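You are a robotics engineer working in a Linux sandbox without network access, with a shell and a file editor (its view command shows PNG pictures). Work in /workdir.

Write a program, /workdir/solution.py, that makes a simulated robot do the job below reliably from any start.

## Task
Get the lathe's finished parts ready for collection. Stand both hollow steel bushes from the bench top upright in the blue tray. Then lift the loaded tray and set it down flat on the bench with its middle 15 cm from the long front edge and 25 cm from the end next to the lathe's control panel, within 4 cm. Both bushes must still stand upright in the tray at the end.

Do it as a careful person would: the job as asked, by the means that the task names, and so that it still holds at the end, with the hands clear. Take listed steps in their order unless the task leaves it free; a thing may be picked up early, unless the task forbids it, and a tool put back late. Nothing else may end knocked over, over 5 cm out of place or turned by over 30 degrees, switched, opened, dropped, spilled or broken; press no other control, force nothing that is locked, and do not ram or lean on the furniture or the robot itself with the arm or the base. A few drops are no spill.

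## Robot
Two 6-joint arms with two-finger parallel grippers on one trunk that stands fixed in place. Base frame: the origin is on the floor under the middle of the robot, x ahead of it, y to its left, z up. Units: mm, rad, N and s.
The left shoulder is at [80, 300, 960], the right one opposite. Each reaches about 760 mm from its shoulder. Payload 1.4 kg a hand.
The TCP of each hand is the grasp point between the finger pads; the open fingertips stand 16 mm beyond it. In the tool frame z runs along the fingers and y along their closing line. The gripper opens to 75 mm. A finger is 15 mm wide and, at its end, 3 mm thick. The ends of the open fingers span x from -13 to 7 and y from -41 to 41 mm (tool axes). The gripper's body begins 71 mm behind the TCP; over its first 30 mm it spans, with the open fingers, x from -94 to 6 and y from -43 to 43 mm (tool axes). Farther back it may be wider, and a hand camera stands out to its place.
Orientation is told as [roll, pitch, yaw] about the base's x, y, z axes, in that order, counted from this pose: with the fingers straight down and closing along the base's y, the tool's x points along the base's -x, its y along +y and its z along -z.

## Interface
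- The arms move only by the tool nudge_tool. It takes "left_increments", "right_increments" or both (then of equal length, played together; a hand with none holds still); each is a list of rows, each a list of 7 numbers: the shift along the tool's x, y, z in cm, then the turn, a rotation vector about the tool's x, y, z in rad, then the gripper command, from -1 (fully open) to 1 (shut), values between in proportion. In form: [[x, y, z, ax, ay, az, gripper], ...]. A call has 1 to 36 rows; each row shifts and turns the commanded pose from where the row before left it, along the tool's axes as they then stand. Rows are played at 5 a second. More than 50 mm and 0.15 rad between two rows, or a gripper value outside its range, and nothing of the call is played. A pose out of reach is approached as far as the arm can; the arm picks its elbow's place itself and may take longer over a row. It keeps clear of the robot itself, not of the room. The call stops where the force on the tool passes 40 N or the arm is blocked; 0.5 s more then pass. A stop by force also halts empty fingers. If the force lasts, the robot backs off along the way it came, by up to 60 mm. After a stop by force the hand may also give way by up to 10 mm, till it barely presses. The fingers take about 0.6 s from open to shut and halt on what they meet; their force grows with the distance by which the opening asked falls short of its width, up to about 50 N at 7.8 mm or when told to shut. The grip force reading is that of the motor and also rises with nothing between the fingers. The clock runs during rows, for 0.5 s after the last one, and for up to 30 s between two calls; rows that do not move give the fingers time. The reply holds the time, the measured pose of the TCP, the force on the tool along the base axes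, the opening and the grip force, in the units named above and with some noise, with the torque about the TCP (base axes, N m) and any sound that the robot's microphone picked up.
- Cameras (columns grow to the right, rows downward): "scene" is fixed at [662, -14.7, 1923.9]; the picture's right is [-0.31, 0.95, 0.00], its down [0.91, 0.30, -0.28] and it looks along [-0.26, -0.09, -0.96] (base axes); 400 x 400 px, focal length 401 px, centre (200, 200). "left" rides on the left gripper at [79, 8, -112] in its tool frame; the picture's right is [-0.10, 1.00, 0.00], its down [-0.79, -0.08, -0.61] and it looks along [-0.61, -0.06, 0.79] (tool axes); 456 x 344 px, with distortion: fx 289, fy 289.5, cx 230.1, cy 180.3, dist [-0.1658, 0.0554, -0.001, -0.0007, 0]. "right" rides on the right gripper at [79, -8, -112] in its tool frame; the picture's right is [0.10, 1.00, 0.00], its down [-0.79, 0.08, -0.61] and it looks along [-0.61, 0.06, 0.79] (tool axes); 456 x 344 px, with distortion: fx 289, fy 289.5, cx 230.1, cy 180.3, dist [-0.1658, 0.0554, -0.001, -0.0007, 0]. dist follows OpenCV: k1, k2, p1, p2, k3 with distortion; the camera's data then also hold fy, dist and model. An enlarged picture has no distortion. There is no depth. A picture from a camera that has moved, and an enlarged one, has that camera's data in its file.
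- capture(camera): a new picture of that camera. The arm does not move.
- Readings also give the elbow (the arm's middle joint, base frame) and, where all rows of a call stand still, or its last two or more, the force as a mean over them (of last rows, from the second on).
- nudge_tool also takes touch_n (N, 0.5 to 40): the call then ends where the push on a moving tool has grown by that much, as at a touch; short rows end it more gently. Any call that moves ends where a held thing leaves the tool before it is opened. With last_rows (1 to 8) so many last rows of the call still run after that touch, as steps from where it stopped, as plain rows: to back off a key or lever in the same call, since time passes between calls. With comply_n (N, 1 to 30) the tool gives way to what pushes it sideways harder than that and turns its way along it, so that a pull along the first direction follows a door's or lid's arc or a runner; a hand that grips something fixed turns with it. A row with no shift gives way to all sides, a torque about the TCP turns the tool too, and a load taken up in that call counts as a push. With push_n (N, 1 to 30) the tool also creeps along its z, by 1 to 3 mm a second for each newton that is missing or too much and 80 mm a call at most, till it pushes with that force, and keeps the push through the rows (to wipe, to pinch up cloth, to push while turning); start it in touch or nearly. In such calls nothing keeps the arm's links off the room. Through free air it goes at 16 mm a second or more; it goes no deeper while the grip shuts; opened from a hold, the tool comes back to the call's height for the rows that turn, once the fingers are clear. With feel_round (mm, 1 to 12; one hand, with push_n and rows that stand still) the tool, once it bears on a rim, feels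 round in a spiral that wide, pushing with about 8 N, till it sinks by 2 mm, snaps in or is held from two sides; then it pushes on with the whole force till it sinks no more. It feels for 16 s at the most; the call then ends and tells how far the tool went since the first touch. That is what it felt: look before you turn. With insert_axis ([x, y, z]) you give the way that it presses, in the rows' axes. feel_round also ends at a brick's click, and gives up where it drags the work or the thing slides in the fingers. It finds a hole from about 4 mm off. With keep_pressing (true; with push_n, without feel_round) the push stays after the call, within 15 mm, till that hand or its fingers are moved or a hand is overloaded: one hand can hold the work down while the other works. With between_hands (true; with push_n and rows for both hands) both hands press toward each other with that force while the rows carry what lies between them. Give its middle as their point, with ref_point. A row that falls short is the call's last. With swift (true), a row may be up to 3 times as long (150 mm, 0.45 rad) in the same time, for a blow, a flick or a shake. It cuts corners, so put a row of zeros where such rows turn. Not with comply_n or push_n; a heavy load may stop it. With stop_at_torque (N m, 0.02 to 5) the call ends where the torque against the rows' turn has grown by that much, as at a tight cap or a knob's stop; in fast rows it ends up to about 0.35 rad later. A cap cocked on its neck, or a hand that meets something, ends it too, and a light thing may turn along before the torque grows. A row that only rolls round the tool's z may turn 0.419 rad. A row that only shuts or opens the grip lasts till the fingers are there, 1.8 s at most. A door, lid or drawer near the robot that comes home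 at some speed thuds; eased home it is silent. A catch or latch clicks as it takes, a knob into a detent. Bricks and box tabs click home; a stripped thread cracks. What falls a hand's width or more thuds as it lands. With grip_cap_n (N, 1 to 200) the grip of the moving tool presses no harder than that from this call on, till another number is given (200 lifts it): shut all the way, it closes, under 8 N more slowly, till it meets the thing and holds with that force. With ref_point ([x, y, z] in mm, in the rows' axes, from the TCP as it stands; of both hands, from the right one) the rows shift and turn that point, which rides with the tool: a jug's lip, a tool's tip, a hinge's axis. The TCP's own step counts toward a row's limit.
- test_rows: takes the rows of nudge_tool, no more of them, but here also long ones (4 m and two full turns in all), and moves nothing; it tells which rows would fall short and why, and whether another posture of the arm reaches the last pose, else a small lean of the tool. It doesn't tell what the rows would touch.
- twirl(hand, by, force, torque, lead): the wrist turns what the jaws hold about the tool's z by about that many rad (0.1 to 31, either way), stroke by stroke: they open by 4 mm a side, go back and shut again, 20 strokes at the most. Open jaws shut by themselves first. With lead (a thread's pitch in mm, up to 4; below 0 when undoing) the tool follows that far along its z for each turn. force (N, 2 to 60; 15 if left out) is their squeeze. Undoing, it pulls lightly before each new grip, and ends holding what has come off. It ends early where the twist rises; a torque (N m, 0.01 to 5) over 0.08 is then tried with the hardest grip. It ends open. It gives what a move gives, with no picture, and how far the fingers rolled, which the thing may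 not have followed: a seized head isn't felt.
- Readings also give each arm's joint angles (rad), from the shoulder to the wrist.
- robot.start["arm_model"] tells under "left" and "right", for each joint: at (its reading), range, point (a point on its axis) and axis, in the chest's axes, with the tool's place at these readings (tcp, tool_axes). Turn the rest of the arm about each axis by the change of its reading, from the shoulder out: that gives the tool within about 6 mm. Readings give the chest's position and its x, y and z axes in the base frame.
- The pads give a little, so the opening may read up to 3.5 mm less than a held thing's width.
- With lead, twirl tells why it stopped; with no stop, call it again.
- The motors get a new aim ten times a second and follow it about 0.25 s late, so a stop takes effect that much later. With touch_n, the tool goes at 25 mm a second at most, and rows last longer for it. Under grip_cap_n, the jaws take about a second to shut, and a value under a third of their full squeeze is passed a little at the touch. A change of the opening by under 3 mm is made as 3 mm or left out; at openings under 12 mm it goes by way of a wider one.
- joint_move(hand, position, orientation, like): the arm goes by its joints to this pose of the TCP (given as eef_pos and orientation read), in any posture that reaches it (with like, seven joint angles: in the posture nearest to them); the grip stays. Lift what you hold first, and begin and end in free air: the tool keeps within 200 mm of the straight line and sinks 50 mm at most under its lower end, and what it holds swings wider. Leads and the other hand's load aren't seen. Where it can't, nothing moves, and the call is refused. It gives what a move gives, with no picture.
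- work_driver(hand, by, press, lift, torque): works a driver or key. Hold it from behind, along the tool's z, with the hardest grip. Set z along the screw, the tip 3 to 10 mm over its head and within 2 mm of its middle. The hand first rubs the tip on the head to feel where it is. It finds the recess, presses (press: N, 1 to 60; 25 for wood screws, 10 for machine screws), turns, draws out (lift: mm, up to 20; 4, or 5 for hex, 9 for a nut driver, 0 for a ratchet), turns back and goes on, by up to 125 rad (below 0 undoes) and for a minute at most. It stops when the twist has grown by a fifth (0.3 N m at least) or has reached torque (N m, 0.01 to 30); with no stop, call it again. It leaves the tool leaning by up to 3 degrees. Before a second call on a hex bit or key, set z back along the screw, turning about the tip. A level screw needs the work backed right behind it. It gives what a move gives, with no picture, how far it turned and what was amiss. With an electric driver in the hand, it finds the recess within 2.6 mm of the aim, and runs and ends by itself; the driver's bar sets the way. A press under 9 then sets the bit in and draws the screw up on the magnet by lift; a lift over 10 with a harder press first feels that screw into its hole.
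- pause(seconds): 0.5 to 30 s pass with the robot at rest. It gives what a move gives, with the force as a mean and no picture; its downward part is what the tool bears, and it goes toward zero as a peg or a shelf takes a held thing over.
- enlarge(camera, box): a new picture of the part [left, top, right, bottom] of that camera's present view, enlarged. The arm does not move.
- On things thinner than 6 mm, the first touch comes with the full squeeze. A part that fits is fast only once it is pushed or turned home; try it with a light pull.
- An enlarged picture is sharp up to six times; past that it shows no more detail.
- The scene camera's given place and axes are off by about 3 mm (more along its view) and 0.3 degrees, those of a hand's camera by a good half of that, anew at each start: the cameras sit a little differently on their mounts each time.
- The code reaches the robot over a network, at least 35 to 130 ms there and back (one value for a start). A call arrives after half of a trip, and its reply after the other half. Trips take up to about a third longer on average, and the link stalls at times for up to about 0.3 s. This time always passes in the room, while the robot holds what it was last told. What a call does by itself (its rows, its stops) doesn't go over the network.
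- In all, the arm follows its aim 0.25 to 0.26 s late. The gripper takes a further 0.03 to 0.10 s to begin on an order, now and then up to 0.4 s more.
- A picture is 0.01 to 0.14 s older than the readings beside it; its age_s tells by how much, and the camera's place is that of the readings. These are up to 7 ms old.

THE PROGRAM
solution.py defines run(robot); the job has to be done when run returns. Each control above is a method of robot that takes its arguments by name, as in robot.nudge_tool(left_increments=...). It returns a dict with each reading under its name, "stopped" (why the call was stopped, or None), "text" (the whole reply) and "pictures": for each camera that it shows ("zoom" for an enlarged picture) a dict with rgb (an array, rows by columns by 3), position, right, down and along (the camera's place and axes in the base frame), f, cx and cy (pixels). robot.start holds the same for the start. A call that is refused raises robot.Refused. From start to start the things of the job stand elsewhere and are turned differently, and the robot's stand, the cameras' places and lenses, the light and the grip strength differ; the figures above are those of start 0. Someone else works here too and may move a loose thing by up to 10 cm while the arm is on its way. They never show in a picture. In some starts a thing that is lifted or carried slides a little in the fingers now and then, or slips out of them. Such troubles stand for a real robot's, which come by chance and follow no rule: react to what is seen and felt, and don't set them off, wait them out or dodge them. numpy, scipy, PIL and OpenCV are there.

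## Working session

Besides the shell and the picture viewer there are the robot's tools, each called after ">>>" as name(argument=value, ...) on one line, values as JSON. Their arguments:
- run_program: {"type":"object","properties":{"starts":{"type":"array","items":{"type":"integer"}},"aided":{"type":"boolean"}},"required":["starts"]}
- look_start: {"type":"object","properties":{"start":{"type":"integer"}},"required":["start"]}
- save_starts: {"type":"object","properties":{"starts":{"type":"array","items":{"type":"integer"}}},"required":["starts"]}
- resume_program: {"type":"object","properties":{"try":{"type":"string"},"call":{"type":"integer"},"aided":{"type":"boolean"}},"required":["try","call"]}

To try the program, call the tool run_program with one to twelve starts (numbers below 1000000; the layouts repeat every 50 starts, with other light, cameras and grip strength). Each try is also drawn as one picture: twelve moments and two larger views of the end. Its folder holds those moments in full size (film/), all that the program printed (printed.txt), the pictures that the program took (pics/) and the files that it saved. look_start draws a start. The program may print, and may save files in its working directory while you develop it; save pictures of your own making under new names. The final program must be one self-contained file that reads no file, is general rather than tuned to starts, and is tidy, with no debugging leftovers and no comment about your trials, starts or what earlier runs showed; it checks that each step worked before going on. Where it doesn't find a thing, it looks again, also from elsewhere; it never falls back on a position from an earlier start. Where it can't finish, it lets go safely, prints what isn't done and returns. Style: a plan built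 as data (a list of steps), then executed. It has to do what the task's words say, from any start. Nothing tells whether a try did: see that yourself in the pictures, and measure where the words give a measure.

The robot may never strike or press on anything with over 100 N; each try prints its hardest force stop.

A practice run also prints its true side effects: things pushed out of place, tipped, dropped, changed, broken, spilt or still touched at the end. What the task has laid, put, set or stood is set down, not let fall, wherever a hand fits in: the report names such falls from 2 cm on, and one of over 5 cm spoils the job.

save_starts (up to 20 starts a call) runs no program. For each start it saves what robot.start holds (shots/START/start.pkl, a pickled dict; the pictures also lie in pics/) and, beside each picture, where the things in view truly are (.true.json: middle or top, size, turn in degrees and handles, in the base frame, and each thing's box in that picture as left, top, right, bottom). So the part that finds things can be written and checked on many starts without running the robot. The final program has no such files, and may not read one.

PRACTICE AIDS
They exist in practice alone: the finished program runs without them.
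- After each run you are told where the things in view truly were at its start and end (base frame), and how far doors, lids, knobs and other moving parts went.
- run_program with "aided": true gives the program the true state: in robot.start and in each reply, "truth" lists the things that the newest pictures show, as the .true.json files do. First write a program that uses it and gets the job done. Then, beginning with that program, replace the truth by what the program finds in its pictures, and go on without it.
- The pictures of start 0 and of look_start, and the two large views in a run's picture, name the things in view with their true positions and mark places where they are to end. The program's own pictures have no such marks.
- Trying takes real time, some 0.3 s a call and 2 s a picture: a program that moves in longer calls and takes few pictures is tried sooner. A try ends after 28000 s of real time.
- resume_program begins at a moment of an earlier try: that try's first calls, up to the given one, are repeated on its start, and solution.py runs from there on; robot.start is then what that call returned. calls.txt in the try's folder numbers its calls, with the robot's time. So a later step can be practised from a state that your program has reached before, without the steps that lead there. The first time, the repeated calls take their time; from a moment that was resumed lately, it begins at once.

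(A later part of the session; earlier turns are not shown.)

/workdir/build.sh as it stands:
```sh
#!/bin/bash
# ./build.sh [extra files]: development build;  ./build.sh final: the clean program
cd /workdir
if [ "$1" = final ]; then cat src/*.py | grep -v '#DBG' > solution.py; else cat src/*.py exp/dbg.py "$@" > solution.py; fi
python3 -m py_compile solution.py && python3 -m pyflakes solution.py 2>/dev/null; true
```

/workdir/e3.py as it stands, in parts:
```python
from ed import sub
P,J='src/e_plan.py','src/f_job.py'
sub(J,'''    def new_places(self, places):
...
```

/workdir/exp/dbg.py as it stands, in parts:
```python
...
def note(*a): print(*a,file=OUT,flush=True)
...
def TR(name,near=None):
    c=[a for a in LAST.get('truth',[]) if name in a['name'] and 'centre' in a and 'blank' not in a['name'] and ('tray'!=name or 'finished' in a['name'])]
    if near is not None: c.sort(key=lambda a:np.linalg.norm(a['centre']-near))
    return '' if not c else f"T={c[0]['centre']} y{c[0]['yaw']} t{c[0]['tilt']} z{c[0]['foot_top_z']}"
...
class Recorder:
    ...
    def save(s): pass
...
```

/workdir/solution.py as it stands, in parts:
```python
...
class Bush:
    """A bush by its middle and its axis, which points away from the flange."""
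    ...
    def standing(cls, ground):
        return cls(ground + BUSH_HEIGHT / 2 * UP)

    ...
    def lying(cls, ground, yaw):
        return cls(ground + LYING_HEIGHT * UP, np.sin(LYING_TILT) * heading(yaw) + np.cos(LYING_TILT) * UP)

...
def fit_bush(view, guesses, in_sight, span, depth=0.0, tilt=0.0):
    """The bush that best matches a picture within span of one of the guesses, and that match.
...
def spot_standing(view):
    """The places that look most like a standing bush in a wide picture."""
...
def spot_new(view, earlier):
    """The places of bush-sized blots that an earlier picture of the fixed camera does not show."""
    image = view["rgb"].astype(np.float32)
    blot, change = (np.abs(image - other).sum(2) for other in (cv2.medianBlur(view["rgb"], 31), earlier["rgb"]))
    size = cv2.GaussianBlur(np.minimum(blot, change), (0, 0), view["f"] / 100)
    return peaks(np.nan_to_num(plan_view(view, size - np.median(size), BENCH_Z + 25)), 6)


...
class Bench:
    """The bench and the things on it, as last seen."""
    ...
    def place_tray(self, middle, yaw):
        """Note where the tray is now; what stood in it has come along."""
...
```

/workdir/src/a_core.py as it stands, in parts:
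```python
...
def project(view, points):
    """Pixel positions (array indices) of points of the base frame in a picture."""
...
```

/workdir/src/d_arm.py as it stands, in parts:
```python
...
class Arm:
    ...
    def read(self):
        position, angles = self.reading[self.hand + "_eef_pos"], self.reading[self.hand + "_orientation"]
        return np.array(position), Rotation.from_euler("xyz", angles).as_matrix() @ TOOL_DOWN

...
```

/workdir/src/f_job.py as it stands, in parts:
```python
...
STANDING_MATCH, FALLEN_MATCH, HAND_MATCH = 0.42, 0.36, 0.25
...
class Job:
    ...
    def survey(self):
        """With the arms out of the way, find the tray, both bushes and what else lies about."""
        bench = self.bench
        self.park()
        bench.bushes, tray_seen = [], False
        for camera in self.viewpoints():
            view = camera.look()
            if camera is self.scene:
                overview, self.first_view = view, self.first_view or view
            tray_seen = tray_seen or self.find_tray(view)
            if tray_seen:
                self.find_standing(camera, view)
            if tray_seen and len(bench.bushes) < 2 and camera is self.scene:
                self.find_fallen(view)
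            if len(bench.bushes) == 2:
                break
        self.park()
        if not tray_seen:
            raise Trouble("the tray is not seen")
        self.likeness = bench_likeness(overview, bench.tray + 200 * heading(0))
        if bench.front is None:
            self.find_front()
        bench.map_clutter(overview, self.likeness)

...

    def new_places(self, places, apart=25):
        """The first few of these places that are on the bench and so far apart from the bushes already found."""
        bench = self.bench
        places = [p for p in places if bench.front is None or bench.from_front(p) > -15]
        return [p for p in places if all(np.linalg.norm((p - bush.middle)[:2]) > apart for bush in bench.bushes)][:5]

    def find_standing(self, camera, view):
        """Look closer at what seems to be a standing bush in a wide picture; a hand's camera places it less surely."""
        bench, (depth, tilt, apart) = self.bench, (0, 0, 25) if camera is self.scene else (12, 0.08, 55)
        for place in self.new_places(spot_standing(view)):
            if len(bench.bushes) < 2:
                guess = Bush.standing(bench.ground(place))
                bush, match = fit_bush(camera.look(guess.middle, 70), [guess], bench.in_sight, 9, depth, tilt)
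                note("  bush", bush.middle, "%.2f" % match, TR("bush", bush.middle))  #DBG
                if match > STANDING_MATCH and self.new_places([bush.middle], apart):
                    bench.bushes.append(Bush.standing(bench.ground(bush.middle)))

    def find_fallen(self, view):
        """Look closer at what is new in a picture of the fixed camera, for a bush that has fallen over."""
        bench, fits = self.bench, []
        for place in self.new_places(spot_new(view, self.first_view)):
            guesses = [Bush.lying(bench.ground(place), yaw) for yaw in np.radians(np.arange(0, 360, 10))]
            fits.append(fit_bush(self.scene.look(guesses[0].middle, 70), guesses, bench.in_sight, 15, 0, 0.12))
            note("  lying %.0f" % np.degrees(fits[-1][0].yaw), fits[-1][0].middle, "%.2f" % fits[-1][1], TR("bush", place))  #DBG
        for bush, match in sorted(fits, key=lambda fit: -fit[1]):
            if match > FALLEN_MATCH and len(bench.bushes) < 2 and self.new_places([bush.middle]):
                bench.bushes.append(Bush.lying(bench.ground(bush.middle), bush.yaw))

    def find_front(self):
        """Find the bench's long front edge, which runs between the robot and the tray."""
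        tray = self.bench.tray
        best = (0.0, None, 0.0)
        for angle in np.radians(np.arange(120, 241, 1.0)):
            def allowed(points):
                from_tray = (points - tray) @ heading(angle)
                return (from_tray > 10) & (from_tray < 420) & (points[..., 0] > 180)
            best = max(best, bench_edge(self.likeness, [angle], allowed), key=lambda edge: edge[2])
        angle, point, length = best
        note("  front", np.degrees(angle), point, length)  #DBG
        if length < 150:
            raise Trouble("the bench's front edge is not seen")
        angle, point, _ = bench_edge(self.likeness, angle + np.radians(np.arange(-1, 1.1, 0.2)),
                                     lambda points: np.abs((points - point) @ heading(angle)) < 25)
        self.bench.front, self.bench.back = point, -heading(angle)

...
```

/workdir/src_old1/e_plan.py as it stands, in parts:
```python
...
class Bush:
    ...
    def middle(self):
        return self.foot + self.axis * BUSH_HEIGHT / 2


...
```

```bash
cd /workdir && cat src/d_arm.py; cat exp/dbg.py; cat mont.py; ls runs/062_start962/pics | grep png | sed -n 1,80p | tr '\n' ' '
```

```text
# ---------------------------------------------------------------- moving and looking with an arm

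FULL_OPENING, FINGER_TIP, CLEAR_Z = 75.0, 16.0, 985.0


class Trouble(Exception):
    """A step cannot go on as it was begun."""


def finger_points(opening, side):
    """Points on the edges of one finger, in the tool frame."""
    points = []
    for z in np.linspace(FINGER_TIP, -64, 11):
        back, thick = np.interp(z, [-58, FINGER_TIP], [-72, -6]), np.interp(z, [-58, 0, FINGER_TIP], [25, 7, 3])
        points += [[x, side * (opening / 2 + y), z] for x in (7, back) for y in (0, thick)]
    return np.array(points)


def hide_gripper(view, p, R, opening):
    """Mark the pixels of a hand's picture that its own gripper covers."""
    hidden = np.zeros(view["rgb"].shape[:2], np.uint8)
    body = grid((8, -94), (-66, 0, 66), (-66, -76))
    for part in (finger_points(opening, 1), finger_points(opening, -1), body):
        cv2.fillConvexPoly(hidden, cv2.convexHull(project(view, p + part @ R.T).astype(np.int32)), 1)
    view["hidden"] = ndimage.distance_transform_edt(1 - hidden) < view["f"] / 70


def zoom_box(view, point, radius):
    """Box of a camera's view that holds a ball of this radius round the point."""
    size = np.array(view["rgb"].shape[1::-1])
    half = size / size[1] * view["f"] * radius / np.linalg.norm(view["position"] - point)
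    half = np.clip(half, size / 12, size / 2).astype(int)
    middle = np.clip(project(view, point), half, size - half).astype(int)
    return [*(middle - half).tolist(), *(middle + half).tolist()]


def carried(view, old, new):
    """A picture whose camera has been moved along with a frame from the pose old to new."""
    R = new[1] @ old[1].T
    return {**view, "position": new[0] + R @ (view["position"] - old[0]),
            **{axis: R @ view[axis] for axis in ("right", "down", "along")}}


class SceneCamera:
    def __init__(self, robot):
        self.robot = robot

    def look(self, point=None, radius=None):
        """A picture, whole or enlarged round a point."""
        if point is None:
            return self.robot.capture(camera="scene")["pictures"]["scene"]
        box = zoom_box(self.robot.start["pictures"]["scene"], point, radius)
        return self.robot.enlarge(camera="scene", box=box)["pictures"]["zoom"]


class Arm:
    """One arm. Its poses are those of the true hand: the readings as corrected by what its camera has seen."""

    def __init__(self, robot, hand):
        self.robot, self.hand, self.reading = robot, hand, robot.start
        self.command = self.aim = self.read()
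        self.camera = carried(robot.start["pictures"][hand], self.command, (np.zeros(3), np.eye(3)))
        self.shift, self.twist, self.trim = np.zeros(3), np.zeros(3), np.zeros((2, 3))
        self.opening, self.taken_at, self.parked, self.in_step = FULL_OPENING, None, False, False

    @property
    def width(self):
        return self.reading[self.hand + "_grip_width"]

    def read(self):
        position, angles = self.reading[self.hand + "_eef_pos"], self.reading[self.hand + "_orientation"]
        return np.array(position), Rotation.from_euler("xyz", angles).as_matrix() @ TOOL_DOWN

    def corrected(self, p, R, sign):
        plane = turn(UP * bearing(self.hand, p)[0])
        return p + sign * plane @ self.shift, turn(sign * plane @ self.twist) @ R

    def pose(self):
        return self.corrected(*self.read(), 1)

    def joints(self, p, R):
        return inverse(self.hand, *self.corrected(p, R, -1))

    def learn(self, seen, known, twist):
        """Correct the readings by a thing that was seen at one place, and twisted, and is known at another.

        Returns where the thing is after that, as the correction has its limits.
        """
        p = self.pose()[0]
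        plane, back = turn(UP * bearing(self.hand, p)[0]), turn(-twist)
        wanted = self.shift + plane.T @ (known + back @ (p - seen) - p)
        self.shift = np.clip(wanted, -30, 30)
        self.twist = plane.T @ Rotation.from_matrix(back @ turn(plane @ self.twist)).as_rotvec()
        note("  learn", self.hand, self.shift, np.degrees(self.twist))  #DBG
        return known + plane @ (self.shift - wanted)

    def look(self, point=None, radius=None):
        """A picture of the hand's camera, whole or enlarged round a point."""
        if point is None:
            view = self.robot.capture(camera=self.hand)["pictures"][self.hand]
        else:
            box = zoom_box(carried(self.camera, (np.zeros(3), np.eye(3)), self.pose()), point, radius)
            view = self.robot.enlarge(camera=self.hand, box=box)["pictures"]["zoom"]
        view = carried(view, self.read(), self.pose())
        hide_gripper(view, *self.pose(), self.width)
        return view

    def play(self, poses):
        """Command the poses, one a row."""
        self.parked = False
        for first in range(0, len(poses), 36):
            rows, before = [], self.command
            for p, R in poses[first:first + 36]:
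                step, twist = self.command[1].T @ (p - self.command[0]) / 10, turn_between(self.command[1], R)
                rows.append([*step.tolist(), *twist.tolist(), 1 - 2 * self.opening / FULL_OPENING])
                self.command = p, R
            try:
                self.reading = self.robot.nudge_tool(**{self.hand + "_increments": rows})
            except self.robot.Refused as refusal:
                self.command = before
                raise Trouble(f"a move was refused: {refusal}") from refusal
            if self.reading["stopped"] or "out of reach" in self.reading["text"]:
                note("  STOP", self.reading["stopped"], len(rows), "pos", self.read()[0], "cmd", self.command[0], "F", self.reading[self.hand + "_contact_force"], "q", self.reading[self.hand + "_joint angles"], inverse(self.hand, *self.command))  #DBG
                self.command, self.aim, self.trim, self.in_step = self.read(), self.pose(), np.zeros((2, 3)), False
                raise Trouble(self.reading["stopped"] or "a pose was out of reach")

    def grip(self, opening):
        self.opening = float(min(opening, FULL_OPENING))
        self.play([self.command])
        note("  grip", opening, self.width, self.reading[self.hand + "_gripper_force"])  #DBG

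    def trimmed(self, p, R):
        """The command for a pose, with as much of the trim for friction and load as stays in reach."""
        p, R = self.corrected(p, R, -1)
        for share in np.arange(0, 1.01, 0.1):
            trim = self.trim * [[1 - share, 1 - share, 1], [1, 1, 1]]
            for part in (1, 0.5, 0) if share > 0.95 else (1,):
                if inverse(self.hand, p + part * trim[0], turn(part * trim[1]) @ R) is not None:
                    self.trim = part * trim
                    return p + self.trim[0], turn(self.trim[1]) @ R
        raise Trouble("a pose is out of reach")

    def eased(self, start, end, angle):
        """Steps from one command to the next in which no joint turns by more than this; many near full stretch."""
        q = [inverse(self.hand, *pose) for pose in (start, end)]
        if q[0] is None or q[1] is None:
            return [end]
        count = int(np.abs(q[1] - q[0]).max() / angle) + 1
        return [forward(self.hand, angles) for angles in np.linspace(*q, count + 1)[1:]]

    def line(self, p, R=None, step=25.0):
        """Move straight to a pose, by at most step a row."""
        R = self.aim[1] if R is None else R
        self.trim = self.trim @ turn(UP * (bearing(self.hand, p)[0] - bearing(self.hand, self.aim[0])[0])).T
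        end = self.trimmed(p, R)
        self.aim = p, R
        poses = between(self.command, end, step_count(self.command, end, step, min(step / 200, 0.14)))
        self.play([pose for pair in zip([self.command] + poses, poses) for pose in self.eased(*pair, step / 170)])
        note("  line", self.hand, p, "miss", self.miss()[0], np.degrees(self.miss()[1]), "trim", self.trim[0], np.degrees(self.trim[1]), "q3 %.2f" % self.reading[self.hand + "_joint angles"][3])  #DBG

    def miss(self):
        """The shift and the turn that the hand lacks of its aim."""
        p, R = self.pose()
        return np.array([self.aim[0] - p, Rotation.from_matrix(self.aim[1] @ R.T).as_rotvec()])

    def settle(self, tolerance, along=(1, 1, 1), turning=False, tries=3):
        """Trim the command till the soft joints have really brought the hand to its aim."""
        for _ in range(tries):
            miss = self.miss() * [along, [turning] * 3]
            if np.linalg.norm(miss * [[1], [100]]) < tolerance:
                break
            self.trim = np.clip(self.trim + miss, [[-40], [-0.25]], [[45], [0.25]])
            self.line(*self.aim, step=10)

    def travel(self, way, step, turning=False):
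        """Carry a load from pose to pose, keeping to their heights."""
        for p, R in way:
            self.line(p, R, step)
            self.settle(5, UP, turning)

    def commanded_joints(self):
        q = inverse(self.hand, *self.command)
        read = np.delete(self.reading[self.hand + "_joint angles"], 2)
        return np.clip(read, JOINT_MIN + 0.02, JOINT_MAX - 0.02) if q is None else q

    def swing(self, q):
        """Move through free air to these joint angles, every joint evenly."""
        self.aim, self.trim = self.corrected(*forward(self.hand, q), 1), np.zeros((2, 3))
        for count in range(1, 100):
            poses = [forward(self.hand, angles) for angles in np.linspace(self.commanded_joints(), q, count + 1)[1:]]
            if all(step_count(a, b, 45, 0.14) == 1 for a, b in zip([self.command] + poses, poses)):
                break
        self.play(poses)
        note("  sweep", self.hand, self.aim[0], "miss", self.miss()[0], "q", q)  #DBG

    def sweep(self, p, R):
        q = self.joints(p, R)
        if q is None:
            raise Trouble("a pose is out of reach")
        self.swing(q)

    def look_along(self, point, yaw):
        """Bring the hand low over a point of the bench, with its camera looking along the heading yaw."""
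        poses = [(np.append(point[:2], 965), tool_frame(yaw, lean)) for lean in np.radians(np.arange(10, 51, 5))]
        self.sweep(*min(poses, key=lambda pose: strain(self.joints(*pose)) + 9 * pose[1][2, 2]))

    def park(self):
        """Go up and aside, out of the scene camera's view of the bench."""
        if self.parked:
            return
        self.shift, self.twist = np.zeros(3), np.zeros(3)
        q = self.commanded_joints()
        if forward(self.hand, q)[0][2] < CLEAR_Z - 10:
            while forward(self.hand, q)[0][2] < CLEAR_Z:
                q[1] -= 0.01
            self.swing(q)
        angle = np.radians(65) * SIDE[self.hand]
        self.sweep(arm_root(self.hand) + 270 * heading(angle) + 60 * UP, tool_frame(angle, 0.3))
        if not self.in_step:
            p, R = self.command
            angles = Rotation.from_matrix(R @ TOOL_DOWN).as_euler("xyz")
            with suppress(self.robot.Refused):
                self.reading = self.robot.joint_move(hand=self.hand, position=p.tolist(), orientation=angles.tolist(),
                                                     like=list(self.reading[self.hand + "_joint angles"]))
        self.parked = self.in_step = True


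import pickle
np.set_printoptions(precision=1, suppress=True, linewidth=200)
OUT=open('out.txt','w'); LOG=[]; LAST={}
def note(*a): print(*a,file=OUT,flush=True)
def odd(r): return [l for l in r['text'].split('\n') if not l.startswith(('left_','right_','chest','time','left joints','right joints'))]
def TR(name,near=None):
    c=[a for a in LAST.get('truth',[]) if name in a['name'] and 'centre' in a and 'blank' not in a['name'] and ('tray'!=name or 'finished' in a['name'])]
    if near is not None: c.sort(key=lambda a:np.linalg.norm(a['centre']-near))
    return '' if not c else f"T={c[0]['centre']} y{c[0]['yaw']} t{c[0]['tilt']} z{c[0]['foot_top_z']}"
def PEEK(job,name,arm):
    if 'truth' in job.scene.robot.start:
        job.scene.robot.capture(camera=arm.hand); note('  PEEK',arm.pose()[0],TR(name,arm.pose()[0]))
class Recorder:
    def __init__(s,r): s.r=r; s.start=r.start; s.Refused=r.Refused
    def __getattr__(s,n):
        def f(**k):
            r=getattr(s.r,n)(**k)
            if 'truth' in r and r.get('pictures'): LAST['truth']=r['truth']
            if n=='nudge_tool' and [l for l in odd(r) if not l.startswith('stops so far')]: note('ODD',odd(r))
            return r
        return f
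    def save(s): pass
_look=Arm.look
def look(self,*a):
    v=_look(self,*a); VIEWS.append((self.hand,self.pose(),v,LAST.get('truth'),self.width)); pickle.dump(VIEWS[-1],open('view%02d.pkl'%len(VIEWS),'wb')); note('  view',len(VIEWS)); return v
VIEWS=[]; Arm.look=look
SHOTS=[]
def SHOT(job,bush,arm):
    if 'truth' in job.scene.robot.start:
        v=job.scene.look(bush.middle,90); SHOTS.append((v,arm.pose(),bush.foot)); pickle.dump(SHOTS,open('shots.pkl','wb'))
        job.scene.robot.capture(camera=arm.hand) if not TR('bush',bush.foot) else None
        p,R=arm.pose(); note('  SHOT tip',p+16*R[:,2],'F',arm.reading[arm.hand+'_contact_force'],TR('bush',bush.foot))

def HARNESS(job): pass
def FINAL(job):
    b=job.bench; note('FINAL tray',b.tray,'goal',b.goal,[(x.middle,x.upright) for x in b.bushes],'t',job.arms[0].reading['time'],job.arms[1].reading['time'])
    for a in LAST.get('truth',[]):
        if a['name']=='inspection bench' and b.tray is not None:
            t=np.radians(a['yaw']); left=-heading(t); back=np.array([left[1],-left[0],0]); g=np.array(a['top'])-210*back+560*left
            for c in LAST['truth']:
                if c['name']=='finished parts tray' and 'centre' in c: note('FINAL true miss',(c['centre']-g)[:2],'goal error',(b.goal-g)[:2])
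import pickle,numpy as np,sys
from PIL import Image,ImageDraw
def mont(ids,cam,out,n=4):
    ims=[]
    for s in ids:
        im=Image.fromarray(pickle.load(open(f'shots/{s}/start.pkl','rb'))['pictures'][cam]['rgb'])
        ImageDraw.Draw(im).text((3,3),str(s),fill=(255,255,0)); ims.append(im)
    w,h=ims[0].size
    M=Image.new('RGB',(w*n,h*((len(ims)+n-1)//n)))
    for i,im in enumerate(ims): M.paste(im,(w*(i%n),h*(i//n)))
    M.save(out)
for k in range(0,50,12): mont(range(k,min(50,k+12)),'scene',f'pics/m{k}.png')
mont(range(0,12),'left','pics/ml.png')
000_left.png 000_right.png 000_scene.png 006_scene.png 007_zoom.png 008_zoom.png 009_scene.png 010_zoom.png 011_zoom.png 014_zoom.png 016_zoom.png 019_zoom.png 026_zoom.png 029_zoom.png 036_scene.png 037_zoom.png 038_zoom.png 041_zoom.png 043_zoom.png 046_zoom.png 052_zoom.png 055_zoom.png 058_zoom.png 060_zoom.png 063_zoom.png 064_scene.png 065_right.png 076_scene.png 077_zoom.png 078_zoom.png 081_zoom.png 083_zoom.png 088_scene.png 089_zoom.png 090_zoom.png 093_zoom.png 096_zoom.png 098_zoom.png 108_zoom.png 109_scene.png 110_zoom.png 111_zoom.png 112_zoom.png 113_zoom.png 114_zoom.png 115_zoom.png 116_zoom.png 117_zoom.png 118_zoom.png 121_zoom.png 126_scene.png 127_zoom.png 128_zoom.png 129_zoom.png 130_zoom.png 131_zoom.png 132_zoom.png 133_zoom.png 134_zoom.png 137_zoom.png 141_scene.png 142_zoom.png 143_zoom.png 144_zoom.png 145_zoom.png 146_zoom.png 147_zoom.png 148_zoom.png 149_zoom.png 151_zoom.png 156_scene.png 157_zoom.png 158_zoom.png 159_zoom.png 160_zoom.png 161_zoom.png 162_zoom.png 163_zoom.png 164_zoom.png 166_zoom.png 
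```

```bash
cd /workdir && python3 - <<'E'
from PIL import Image,ImageDraw
import json
d='runs/062_start962/pics/'
n='077 078 089 090 093 096 098 108 110 111 112 113 114 115 116 117 118 121 137 151'.split()
M=Image.new('RGB',(5*300,4*240))
for i,k in enumerate(n):
    im=Image.open(d+k+'_zoom.png').convert('RGB'); im.thumbnail((298,238)); ImageDraw.Draw(im).text((3,3),k,fill=(255,255,0)); M.paste(im,(300*(i%5),240*(i//5)))
M.save('m962.png')
print(open(d+'121_zoom.json').read()[:800])
E
```

```text
{"position": [503.3, 140.5, 988.5], "right": [-0.3687, 0.9179, -0.1464], "down": [-0.0177, 0.1506, 0.9884], "along": [0.9293, 0.3671, -0.0393], "f": 502.8, "cx": 231.6, "cy": 344.4, "age_s": 0.02}
```

View /workdir/m962.png

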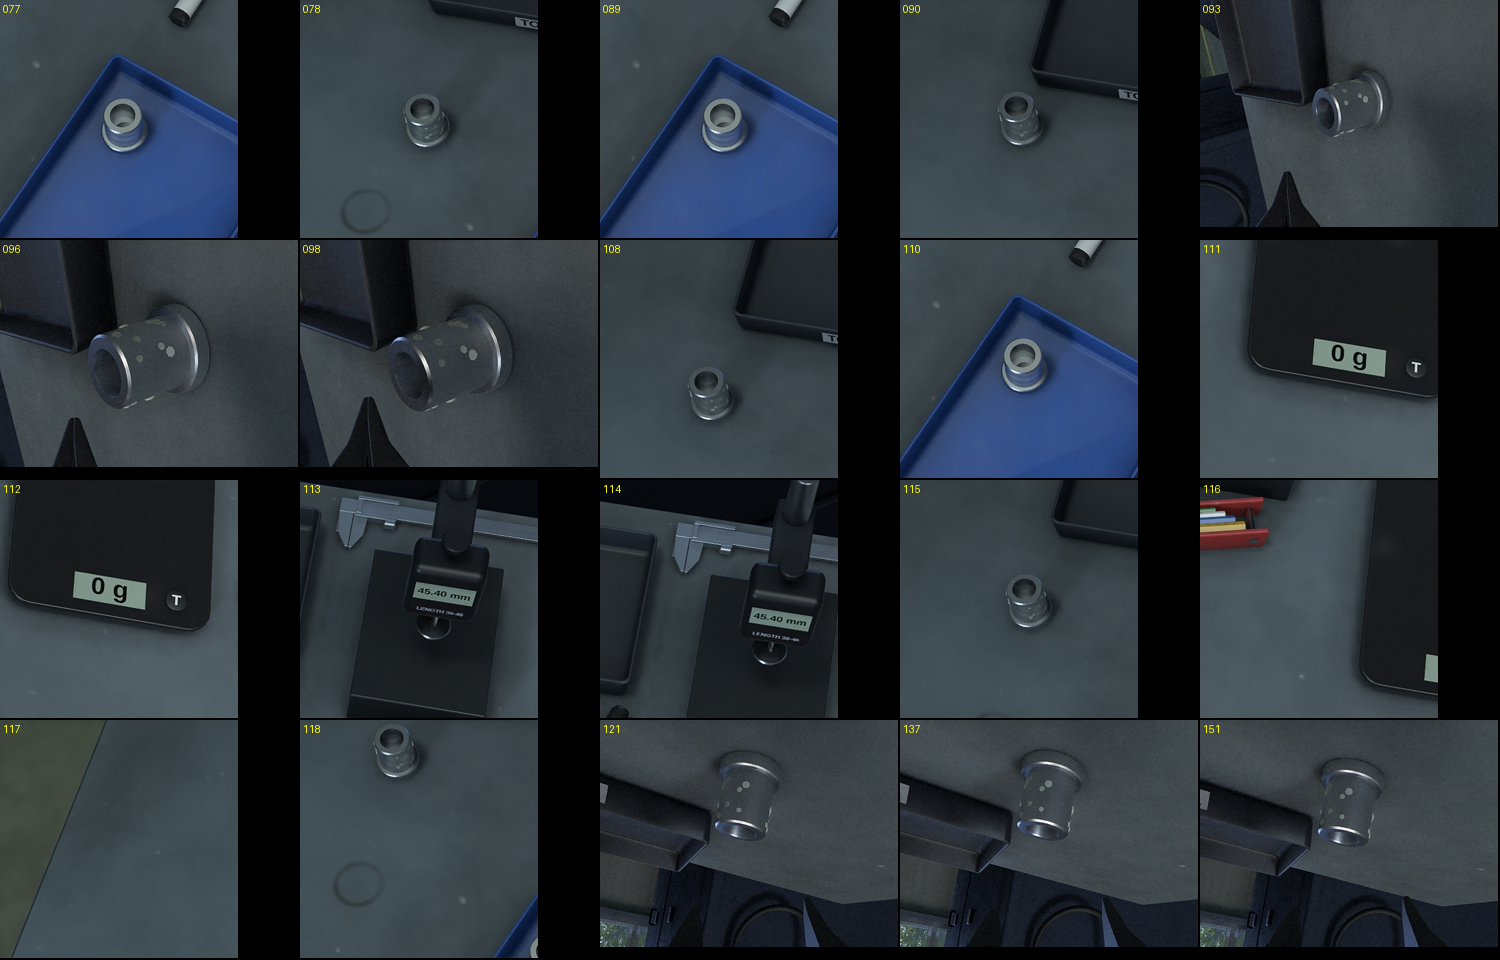

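```bash
cd /workdir && cat > t25.py <<'E'
import json,sys,numpy as np
from PIL import Image
import solution as S
np.set_printoptions(precision=1,suppress=True)
def view(d,n):
    v=json.load(open(f'{d}/pics/{n}.json')) if __import__('os').path.exists(f'{d}/pics/{n}.json') else json.load(open(f'{d}/pics/000_scene.json'))
    v={k:(np.array(x) if isinstance(x,list) else x) for k,x in v.items()}
    v['rgb']=np.array(Image.open(f'{d}/pics/{n}.png').convert('RGB')); return v
if __name__=='__main__':
    d='runs/062_start962'
    b=S.Bench(); b.place_tray(np.array([438,3,880.]),np.radians(159))
    for n in ('006','076','088','109','126','141'):
        v=view(d,n+'_scene')
        print(n,[tuple(p[:2].astype(int)) for p in S.spot_standing(v)[:12]])
    v=view(d,'115_zoom'); g=np.array([695,195,880.])
    print('standing',S.fit_bush(v,[S.Bush.standing(g)],b.in_sight,15)[1])
    bb,m=S.fit_bush(v,[S.Bush.lying(g,y) for y in np.radians(np.arange(0,360,10))],b.in_sight,15,0,0.12); print('lying',m,bb.middle,np.degrees(bb.yaw))
E
python3 t25.py
```

```text
006 [(np.int64(575), np.int64(-232)), (np.int64(650), np.int64(172)), (np.int64(575), np.int64(-360)), (np.int64(572), np.int64(-395)), (np.int64(852), np.int64(-157)), (np.int64(877), np.int64(-122)), (np.int64(745), np.int64(-120)), (np.int64(940), np.int64(-370)), (np.int64(935), np.int64(-82)), (np.int64(252), np.int64(175)), (np.int64(670), np.int64(-122)), (np.int64(632), np.int64(-7))]
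076 [(np.int64(517), np.int64(25)), (np.int64(650), np.int64(172)), (np.int64(575), np.int64(-360)), (np.int64(572), np.int64(-395)), (np.int64(852), np.int64(-157)), (np.int64(877), np.int64(-122)), (np.int64(940), np.int64(-370)), (np.int64(252), np.int64(175)), (np.int64(745), np.int64(-120)), (np.int64(935), np.int64(-82)), (np.int64(632), np.int64(-7)), (np.int64(670), np.int64(-122))]
088 [(np.int64(517), np.int64(25)), (np.int64(722), np.int64(195)), (np.int64(575), np.int64(-360)), (np.int64(572), np.int64(-395)), (np.int64(877), np.int64(-122)), (np.int64(852), np.int64(-157)), (np.int64(942), np.int64(-370)), (np.int64(745), np.int64(-120)), (np.int64(935), np.int64(-82)), (np.int64(252), np.int64(175)), (np.int64(670), np.int64(-122)), (np.int64(632), np.int64(-7))]
109 [(np.int64(517), np.int64(25)), (np.int64(575), np.int64(-360)), (np.int64(572), np.int64(-395)), (np.int64(852), np.int64(-157)), (np.int64(877), np.int64(-122)), (np.int64(687), np.int64(200)), (np.int64(745), np.int64(-120)), (np.int64(942), np.int64(-370)), (np.int64(252), np.int64(175)), (np.int64(935), np.int64(-82)), (np.int64(670), np.int64(-122)), (np.int64(725), np.int64(-47))]
126 [(np.int64(517), np.int64(25)), (np.int64(575), np.int64(-360)), (np.int64(572), np.int64(-395)), (np.int64(852), np.int64(-157)), (np.int64(877), np.int64(-122)), (np.int64(687), np.int64(200)), (np.int64(745), np.int64(-120)), (np.int64(942), np.int64(-372)), (np.int64(252), np.int64(175)), (np.int64(937), np.int64(-82)), (np.int64(632), np.int64(-7)), (np.int64(670), np.int64(-122))]
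141 [(np.int64(517), np.int64(25)), (np.int64(575), np.int64(-360)), (np.int64(572), np.int64(-395)), (np.int64(852), np.int64(-157)), (np.int64(877), np.int64(-122)), (np.int64(687), np.int64(200)), (np.int64(720), np.int64(-120)), (np.int64(747), np.int64(-120)), (np.int64(940), np.int64(-370)), (np.int64(252), np.int64(175)), (np.int64(937), np.int64(-82)), (np.int64(670), np.int64(-122))]
standing 0.6037494787639242
lying 0.3929280922595397 [690.3 200.9 898.5] 24.823642589586495
```

```bash
cd /workdir && nproc && ls runs | sed 's/_.*//' | uniq -c | tail -22 | tr '\n' ' ' && ls runs/062_start962 && cat > t26.py <<'E'
# standing / lying matches of all scene zooms of recent runs
import glob,json,os,sys,pickle,numpy as np,cv2
cv2.setNumThreads(1)
from multiprocessing import Pool
import solution as S
from t25 import view
def one(d):
    out=[];seen=[]
    b=S.Bench(); b.place_tray(np.array([5000,3,880.]),0)
    last=None
    for f in sorted(glob.glob(d+'/pics/*.png')):
        n=os.path.basename(f)[:-4]
        if n.endswith('scene') and n[:3]!='000':
            v=view(d,n); last=S.spot_standing(v); continue
        if not n.endswith('zoom'): continue
        v=view(d,n)
        if v['position'][2]<1700 or last is None: continue
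        h,w=v['rgb'].shape[:2]
        ray=v['along']+v['right']*(w/2-v['cx'])/v['f']+v['down']*(h/2-v['cy'])/v['f']
        p=v['position']+ray*(900-v['position'][2])/ray[2]; g=np.append(p[:2],880)
        bs,ms=S.fit_bush(v,[S.Bush.standing(g)],b.in_sight,15)
        dist=np.linalg.norm((last-bs.middle)[:,:2],axis=1); rank=int(np.argmin(dist)) if dist.min()<20 else -1
        dup=any(np.linalg.norm(g-q)<5 and abs(ms-m)<0.04 for q,m in seen)
        ml=np.nan
        if not dup:
            seen.append((g,ms))
            ml=S.fit_bush(v,[S.Bush.lying(g,y) for y in np.radians(np.arange(0,360,10))],b.in_sight,15,0,0.12)[1]
        out.append((d,n,g,ms,ml,rank))
    return out
if __name__=='__main__':
    ds=[d for d in sorted(glob.glob('runs/*_start[89]??')) if int(d.split('/')[1][:3])>=50]
    print(len(ds))
    with Pool(os.cpu_count()) as p: R=sum(p.map(one,ds,1),[])
    pickle.dump(R,open('exp/zooms.pkl','wb')); print(len(R))
E
timeout 570 python3 t26.py
```

```text
2
     12 041       1 042       1 043       1 044       1 045       1 046       6 047       6 048      12 049      12 050      12 051      12 052       1 053      12 054       7 055       7 056       1 057       1 058      10 059      10 060      10 061      10 062 calls.txt
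film
film.png
pics
printed.txt
solution.py
93
2185
```

```bash
cd /workdir && python3 - <<'E'
import pickle,numpy as np,collections
R=pickle.load(open('exp/zooms.pkl','rb'))
ms=np.array([r[3] for r in R]); ml=np.array([r[4] for r in R]); rk=np.array([r[5] for r in R])
print('standing match histogram'); h,e=np.histogram(ms,np.arange(0,0.9,0.04)); print([(round(a,2),int(c)) for a,c in zip(e,h) if c])
st=ms>0.45
print('rank of standing bushes',sorted(collections.Counter(rk[st].tolist()).items()))
print('runs with rank>=3',sorted({(r[0][-3:],r[5]) for r in R if r[3]>0.45 and r[5]>=3}))
ok=np.isfinite(ml)
print('lying match on standing bushes pct',np.percentile(ml[st&ok],[5,50,95,100]).round(2),'min margin',(ms-ml)[st&ok].min().round(2))
print('lying>standing & lying>0.36:');
for r in R:
    if np.isfinite(r[4]) and r[4]>0.33 and r[3]<=0.45: print(r[0][5:],r[1],r[2][:2].round(),round(r[3],2),round(r[4],2),r[5])
print('standing .34-.47')
for r in R:
    if 0.34<r[3]<0.47 and np.isfinite(r[4]): print(r[0][5:],r[1],r[2][:2].round(),round(r[3],2),round(r[4],2),r[5])
E
```

```text
standing match histogram
[(np.float64(0.0), 57), (np.float64(0.04), 95), (np.float64(0.08), 152), (np.float64(0.12), 179), (np.float64(0.16), 84), (np.float64(0.2), 65), (np.float64(0.24), 18), (np.float64(0.28), 1), (np.float64(0.32), 1), (np.float64(0.36), 2), (np.float64(0.4), 2), (np.float64(0.44), 5), (np.float64(0.48), 3), (np.float64(0.52), 17), (np.float64(0.56), 75), (np.float64(0.6), 86), (np.float64(0.64), 153), (np.float64(0.68), 235), (np.float64(0.72), 306), (np.float64(0.76), 348), (np.float64(0.8), 257), (np.float64(0.84), 40)]
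rank of standing bushes [(-1, 10), (0, 774), (1, 722), (2, 3), (3, 1), (5, 15), (6, 3), (7, 1)]
runs with rank>=3 [('938', 3), ('962', 5), ('962', 6), ('962', 7)]
lying match on standing bushes pct [0.26 0.29 0.36 0.48] min margin 0.2
lying>standing & lying>0.36:
052_start812 154_zoom [ 593. -363.] 0.22 0.35 1
052_start812 155_zoom [340. 154.] 0.22 0.53 2
052_start812 156_zoom [369. 146.] 0.17 0.39 3
052_start812 158_zoom [344. 144.] 0.22 0.54 2
052_start812 182_zoom [364. 121.] 0.21 0.47 2
052_start812 185_zoom [366. 112.] 0.21 0.49 2
055_start839 338_zoom [ 722. -253.] 0.13 0.41 -1
055_start839 357_zoom [ 721. -247.] 0.13 0.43 -1
055_start839 364_zoom [ 707. -254.] 0.14 0.45 -1
057_start839 378_zoom [ 707. -254.] 0.13 0.45 -1
057_start839 413_zoom [ 711. -245.] 0.13 0.42 -1
057_start839 469_zoom [ 853. -106.] 0.2 0.38 -1
057_start839 470_zoom [447.  28.] 0.15 0.42 6
058_start839 379_zoom [ 707. -254.] 0.13 0.45 9
058_start839 442_zoom [484.  24.] 0.16 0.42 10
058_start839 484_zoom [454. 118.] 0.17 0.39 6
058_start839 485_zoom [432. 116.] 0.18 0.43 6
059_start938 033_zoom [ 633. -223.] 0.23 0.38 1
059_start938 078_zoom [ 629. -257.] 0.2 0.34 2
061_start952 048_zoom [ 634. -404.] 0.26 0.43 1
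061_start952 049_zoom [ 634. -440.] 0.25 0.41 2
061_start952 052_zoom [351.  76.] 0.19 0.61 9
061_start952 078_zoom [342.  98.] 0.21 0.39 4
061_start952 133_zoom [350.  86.] 0.21 0.57 3
062_start962 111_zoom [ 577. -358.] 0.24 0.34 1
062_start962 112_zoom [ 576. -391.] 0.21 0.36 2
standing .34-.47
051_start807 166_zoom [490. 236.] 0.46 0.26 1
052_start823 229_zoom [540. 306.] 0.39 0.26 1
054_start829 080_zoom [720. 177.] 0.42 0.24 -1
055_start839 262_zoom [707. 239.] 0.38 0.25 0
059_start930 053_zoom [722.  79.] 0.43 0.25 -1
```

```bash
cd /workdir && cp -r src src_old5 && python3 - <<'E'
p='src/f_job.py'; s=open(p).read()
def rep(a,b):
    global s
    assert s.count(a)==1,a
    s=s.replace(a,b)
rep("                self.find_fallen(view)\n","                self.find_moved(view)\n")
rep('''    def new_places(self, places, apart=25):
        """The first few of these places that are on the bench and so far apart from the bushes already found."""''',
'''    def new_places(self, places, apart=25):
        """Those of these places that are on the bench and so far apart from the bushes already found."""''')
rep("for bush in bench.bushes)][:5]\n","for bush in bench.bushes)]\n")
rep('''        bench, (depth, tilt, apart) = self.bench, (0, 0, 25) if camera is self.scene else (12, 0.08, 55)
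        for place in self.new_places(spot_standing(view)):
''','''        bench, (looks, depth, tilt, apart) = self.bench, (10, 0, 0, 25) if camera is self.scene else (5, 12, 0.08, 55)
        for place in self.new_places(spot_standing(view))[:looks]:
''')
a=s.index("    def find_fallen"); b=s.index("    def find_front")
s=s[:a]+'''    def find_moved(self, view):
        """Look closer at what is new in a picture of the fixed camera, for a bush that stands or lies there now."""
        bench, fits = self.bench, []
        for place in self.new_places(spot_new(view, self.first_view))[:5]:
            standing = Bush.standing(bench.ground(place))
            lying = [Bush.lying(standing.foot, yaw) for yaw in np.radians(np.arange(0, 360, 10))]
            close = self.scene.look(lying[0].middle, 70)
            fits.append(fit_bush(close, [standing], bench.in_sight, 15))
            fits.append(fit_bush(close, lying, bench.in_sight, 15, 0, 0.12))
            note("  lying %.0f" % np.degrees(fits[-1][0].yaw), fits[-1][0].middle, "%.2f standing %.2f" % (fits[-1][1], fits[-2][1]), TR("bush", place))  #DBG
        for bush, match in sorted(fits, key=lambda fit: -fit[1]):
            least_match, ground = STANDING_MATCH if bush.upright else FALLEN_MATCH, bench.ground(bush.middle)
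            if match > least_match and len(bench.bushes) < 2 and self.new_places([bush.middle]):
                bench.bushes.append(Bush.standing(ground) if bush.upright else Bush.lying(ground, bush.yaw))

'''+s[b:]
open(p,'w').write(s)
E
./build.sh final && python3 lint.py; diff final_v2.py solution.py; cp solution.py final_v3.py
cat > t27.py <<'E'
# find_moved alone on the pictures of the failed try
import numpy as np, solution as S
from t25 import view
d='runs/062_start962'
j=S.Job.__new__(S.Job); j.bench=S.Bench(); j.bench.place_tray(np.array([438,3,880.]),np.radians(159))
j.bench.bushes=[S.Bush.standing(np.array([517,25,884.]))]
j.first_view=view(d,'006_scene'); z=iter(['115','116','117','118'])
class Cam:
    def look(s,*a): return view(d,next(z)+'_zoom')
j.scene=Cam(); j.find_moved(view(d,'109_scene'))
print([(b.middle.round(),b.upright) for b in j.bench.bushes])
E
python3 t27.py
```

```text
unused []
1100c1100
<                 self.find_fallen(view)
---
>                 self.find_moved(view)
1124c1124
<         """The first few of these places that are on the bench and so far apart from the bushes already found."""
---
>         """Those of these places that are on the bench and so far apart from the bushes already found."""
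1127c1127
<         return [p for p in places if all(np.linalg.norm((p - bush.middle)[:2]) > apart for bush in bench.bushes)][:5]
---
>         return [p for p in places if all(np.linalg.norm((p - bush.middle)[:2]) > apart for bush in bench.bushes)]
1131,1132c1131,1132
<         bench, (depth, tilt, apart) = self.bench, (0, 0, 25) if camera is self.scene else (12, 0.08, 55)
<         for place in self.new_places(spot_standing(view)):
---
>         bench, (looks, depth, tilt, apart) = self.bench, (10, 0, 0, 25) if camera is self.scene else (5, 12, 0.08, 55)
>         for place in self.new_places(spot_standing(view))[:looks]:
1139,1140c1139,1140
<     def find_fallen(self, view):
<         """Look closer at what is new in a picture of the fixed camera, for a bush that has fallen over."""
---
>     def find_moved(self, view):
>         """Look closer at what is new in a picture of the fixed camera, for a bush that stands or lies there now."""
1142,1144c1142,1147
<         for place in self.new_places(spot_new(view, self.first_view)):
<             guesses = [Bush.lying(bench.ground(place), yaw) for yaw in np.radians(np.arange(0, 360, 10))]
<             fits.append(fit_bush(self.scene.look(guesses[0].middle, 70), guesses, bench.in_sight, 15, 0, 0.12))
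---
>         for place in self.new_places(spot_new(view, self.first_view))[:5]:
>             standing = Bush.standing(bench.ground(place))
>             lying = [Bush.lying(standing.foot, yaw) for yaw in np.radians(np.arange(0, 360, 10))]
>             close = self.scene.look(lying[0].middle, 70)
>             fits.append(fit_bush(close, [standing], bench.in_sight, 15))
>             fits.append(fit_bush(close, lying, bench.in_sight, 15, 0, 0.12))
1146,1147c1149,1151
<             if match > FALLEN_MATCH and len(bench.bushes) < 2 and self.new_places([bush.middle]):
<                 bench.bushes.append(Bush.lying(bench.ground(bush.middle), bush.yaw))
---
>             least_match, ground = STANDING_MATCH if bush.upright else FALLEN_MATCH, bench.ground(bush.middle)
>             if match > least_match and len(bench.bushes) < 2 and self.new_places([bush.middle]):
>                 bench.bushes.append(Bush.standing(ground) if bush.upright else Bush.lying(ground, bush.yaw))Traceback (most recent call last):
  File "/workdir/t27.py", line 10, in <module>
    j.scene=Cam(); j.find_moved(view(d,'109_scene'))
                   ~~~~~~~~~~~~^^^^^^^^^^^^^^^^^^^^^
  File "/workdir/solution.py", line 1145, in find_moved
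    close = self.scene.look(lying[0].middle, 70)
  File "/workdir/t27.py", line 9, in look
    def look(s,*a): return view(d,next(z)+'_zoom')
                                  ~~~~^^^
StopIteration
```

```bash
cd /workdir && sed -i "s/z=iter(\['115','116','117','118'\])/z=__import__('itertools').cycle(['115','116','117','118'])/" t27.py && python3 t27.py
```

```text
[(array([517.,  25., 904.]), np.True_)]
```

>>> run_program(starts=[962,952,839])

```text
start 962: the program ran to its end; ended at 285 s after 282 calls; force stops 0; side effects: none; picture: runs/063_start962/film.png
truly, at the start (base frame, mm): turned bush middle [584.0, -239.0, 900.0], turned -91.0 degrees; finished parts tray top [438.0, 3.0, 882.0], turned 159.0 degrees; coolant-wet bush middle [657.0, 165.0, 900.0], turned -85.0 degrees; finished parts tray middle [438.0, 3.0, 894.0], turned 159.0 degrees; inspection bench top [640.0, -310.0, 880.0], turned -90.0 degrees; batch card middle [600.0, -570.0, 881.0], turned -86.0 degrees
truly, at the end (base frame, mm): turned bush middle [507.0, 300.0, 904.0], turned -23.0 degrees; finished parts tray top [433.0, 255.0, 882.0], turned -180.0 degrees; coolant-wet bush middle [367.0, 284.0, 904.0], turned -64.0 degrees; finished parts tray middle [433.0, 255.0, 894.0], turned -180.0 degrees; inspection bench top [640.0, -310.0, 880.0], turned -90.0 degrees; steel blank middle [382.0, -830.0, 914.0], turned -90.0 degrees; steel blank middle [458.0, -830.0, 914.0], turned -90.0 degrees; steel blank middle [382.0, -910.0, 914.0], turned -90.0 degrees; batch card middle [600.0, -570.0, 881.0], turned -86.0 degrees
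truly, parts that move: comparator plunger slides from 0 (shut) to 7 (open) mm: -0 at the start, -0 to -0 on the way, -0 at the end; calliper sliding jaw slides from 0 (shut) to 150 (open) mm: -0 at the start, -0 to -0 on the way, -0 at the end; parts scale tare button slides from 0 (shut) to 2 (open) mm: -0 at the start, -0 to -0 on the way, -0 at the end
Trouble: stopped in row 4 (left hand): the held thing left the tool; the commanded pose is now the measured one
Trouble: stopped in row 5 (left hand): the held thing left the tool; the commanded pose is now the measured one
Trouble: the bush is no longer where it was
Done.

start 952: the program ran to its end; ended at 144 s after 133 calls; force stops 0; side effects: none; picture: runs/063_start952/film.png
truly, at the start (base frame, mm): turned bush middle [492.0, -312.0, 900.0], turned -7.0 degrees; finished parts tray top [421.0, -26.0, 882.0], turned -91.0 degrees; coolant-wet bush middle [608.0, 119.0, 900.0], turned -121.0 degrees; finished parts tray middle [421.0, -26.0, 894.0], turned -91.0 degrees; inspection bench top [690.0, -360.0, 880.0], turned -90.0 degrees; hex key set middle [660.0, -150.0, 894.0], turned -75.0 degrees; parts scale tare button middle [644.0, -495.0, 899.0], slid to -0.0 (shut 0.0, open 2.0); parts scale middle [730.0, -440.0, 889.0], turned -90.0 degrees
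truly, at the end (base frame, mm): turned bush middle [447.0, 137.0, 904.0], turned 24.0 degrees; finished parts tray top [478.0, 202.0, 882.0], turned -91.0 degrees; coolant-wet bush middle [448.0, 268.0, 904.0], turned -118.0 degrees; finished parts tray middle [478.0, 202.0, 894.0], turned -91.0 degrees; inspection bench top [690.0, -360.0, 880.0], turned -90.0 degrees; steel blank middle [432.0, -880.0, 914.0], turned -90.0 degrees
truly, parts that move: parts scale tare button slides from 0 (shut) to 2 (open) mm: -0 at the start, -0 to -0 on the way, -0 at the end; comparator plunger slides from 0 (shut) to 7 (open) mm: -0 at the start, -0 to -0 on the way, -0 at the end
Trouble: the bush is no longer where it was
Done.

start 839: the program ran to its end; ended at 417 s after 293 calls; force stops 0; side effects: none; picture: runs/063_start839/film.png
truly, at the start (base frame, mm): turned bush middle [834.0, -219.0, 900.0], turned 57.0 degrees; finished parts tray top [614.0, -107.0, 882.0], turned -45.0 degrees; coolant-wet bush middle [701.0, 225.0, 900.0], turned 40.0 degrees; finished parts tray middle [614.0, -107.0, 894.0], turned -45.0 degrees; inspection bench top [1025.0, -120.0, 880.0], turned -45.0 degrees
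truly, at the end (base frame, mm): turned bush middle [563.0, 101.0, 904.0], turned 149.0 degrees; finished parts tray top [477.0, 124.0, 882.0], turned 9.0 degrees; coolant-wet bush middle [426.0, 82.0, 904.0], turned 47.0 degrees; finished parts tray middle [477.0, 124.0, 894.0], turned 9.0 degrees; inspection bench top [1025.0, -120.0, 880.0], turned -45.0 degrees
truly, parts that move: parts scale tare button slides from 0 (shut) to 2 (open) mm: -0 at the start, -0 to -0 on the way, -0 at the end; comparator plunger slides from 0 (shut) to 7 (open) mm: -0 at the start, -0 to -0 on the way, -0 at the end
Trouble: stopped in row 4 (right hand): the held thing left the tool; the commanded pose is now the measured one
Done.
```

```bash
cd /workdir && cat > t27.py <<'E'
# find_moved alone on the pictures of the failed try
import numpy as np, solution as S
from t25 import view
np.set_printoptions(precision=0,suppress=True)
d='runs/062_start962'
for scene,zooms in (('109',range(115,119)),('126',range(132,135)),('141',range(147,150))):
    j=S.Job.__new__(S.Job); j.bench=S.Bench(); j.bench.place_tray(np.array([438,3,880.]),np.radians(159))
    j.bench.front,j.bench.back=np.array([280,0,880.]),np.array([1.,0,0])
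    j.bench.bushes=[S.Bush.standing(np.array([517,25,884.]))]
    j.first_view=view(d,'006_scene'); Z=[view(d,'%03d_zoom'%k) for k in zooms]
    class Cam:
        def look(s,p,r):
            off=[np.linalg.norm(S.project(z,p)-np.array(z['rgb'].shape[1::-1])/2) for z in Z]
            print('  look',p,int(np.argmin(off)),round(min(off))); return Z[int(np.argmin(off))]
    j.scene=Cam(); j.find_moved(view(d,scene+'_scene'))
    print([(b.middle.round(),bool(b.upright)) for b in j.bench.bushes])
E
python3 t27.py
```

```text
  look [690. 205. 898.] 0 10
  look [ 630. -262.  898.] 1 5
  look [390. 482. 898.] 2 75
  look [608. 158. 898.] 3 6
[(array([517.,  25., 904.]), True), (array([692., 201., 900.]), True)]
  look [690. 205. 898.] 0 10
  look [ 630. -262.  898.] 1 5
  look [610. 158. 898.] 2 9
[(array([517.,  25., 904.]), True), (array([692., 201., 900.]), True)]
  look [690. 205. 898.] 0 10
  look [ 628. -260.  898.] 1 8
  look [610. 155. 898.] 2 8
[(array([517.,  25., 904.]), True), (array([691., 201., 900.]), True)]
```

```bash
cd /workdir && cmp solution.py final_v3.py && ls runs | grep -c 'start20[0-4][0-9]$'; ls shots | grep -c '^20[0-4][0-9]$'
```

```text
0
0
```

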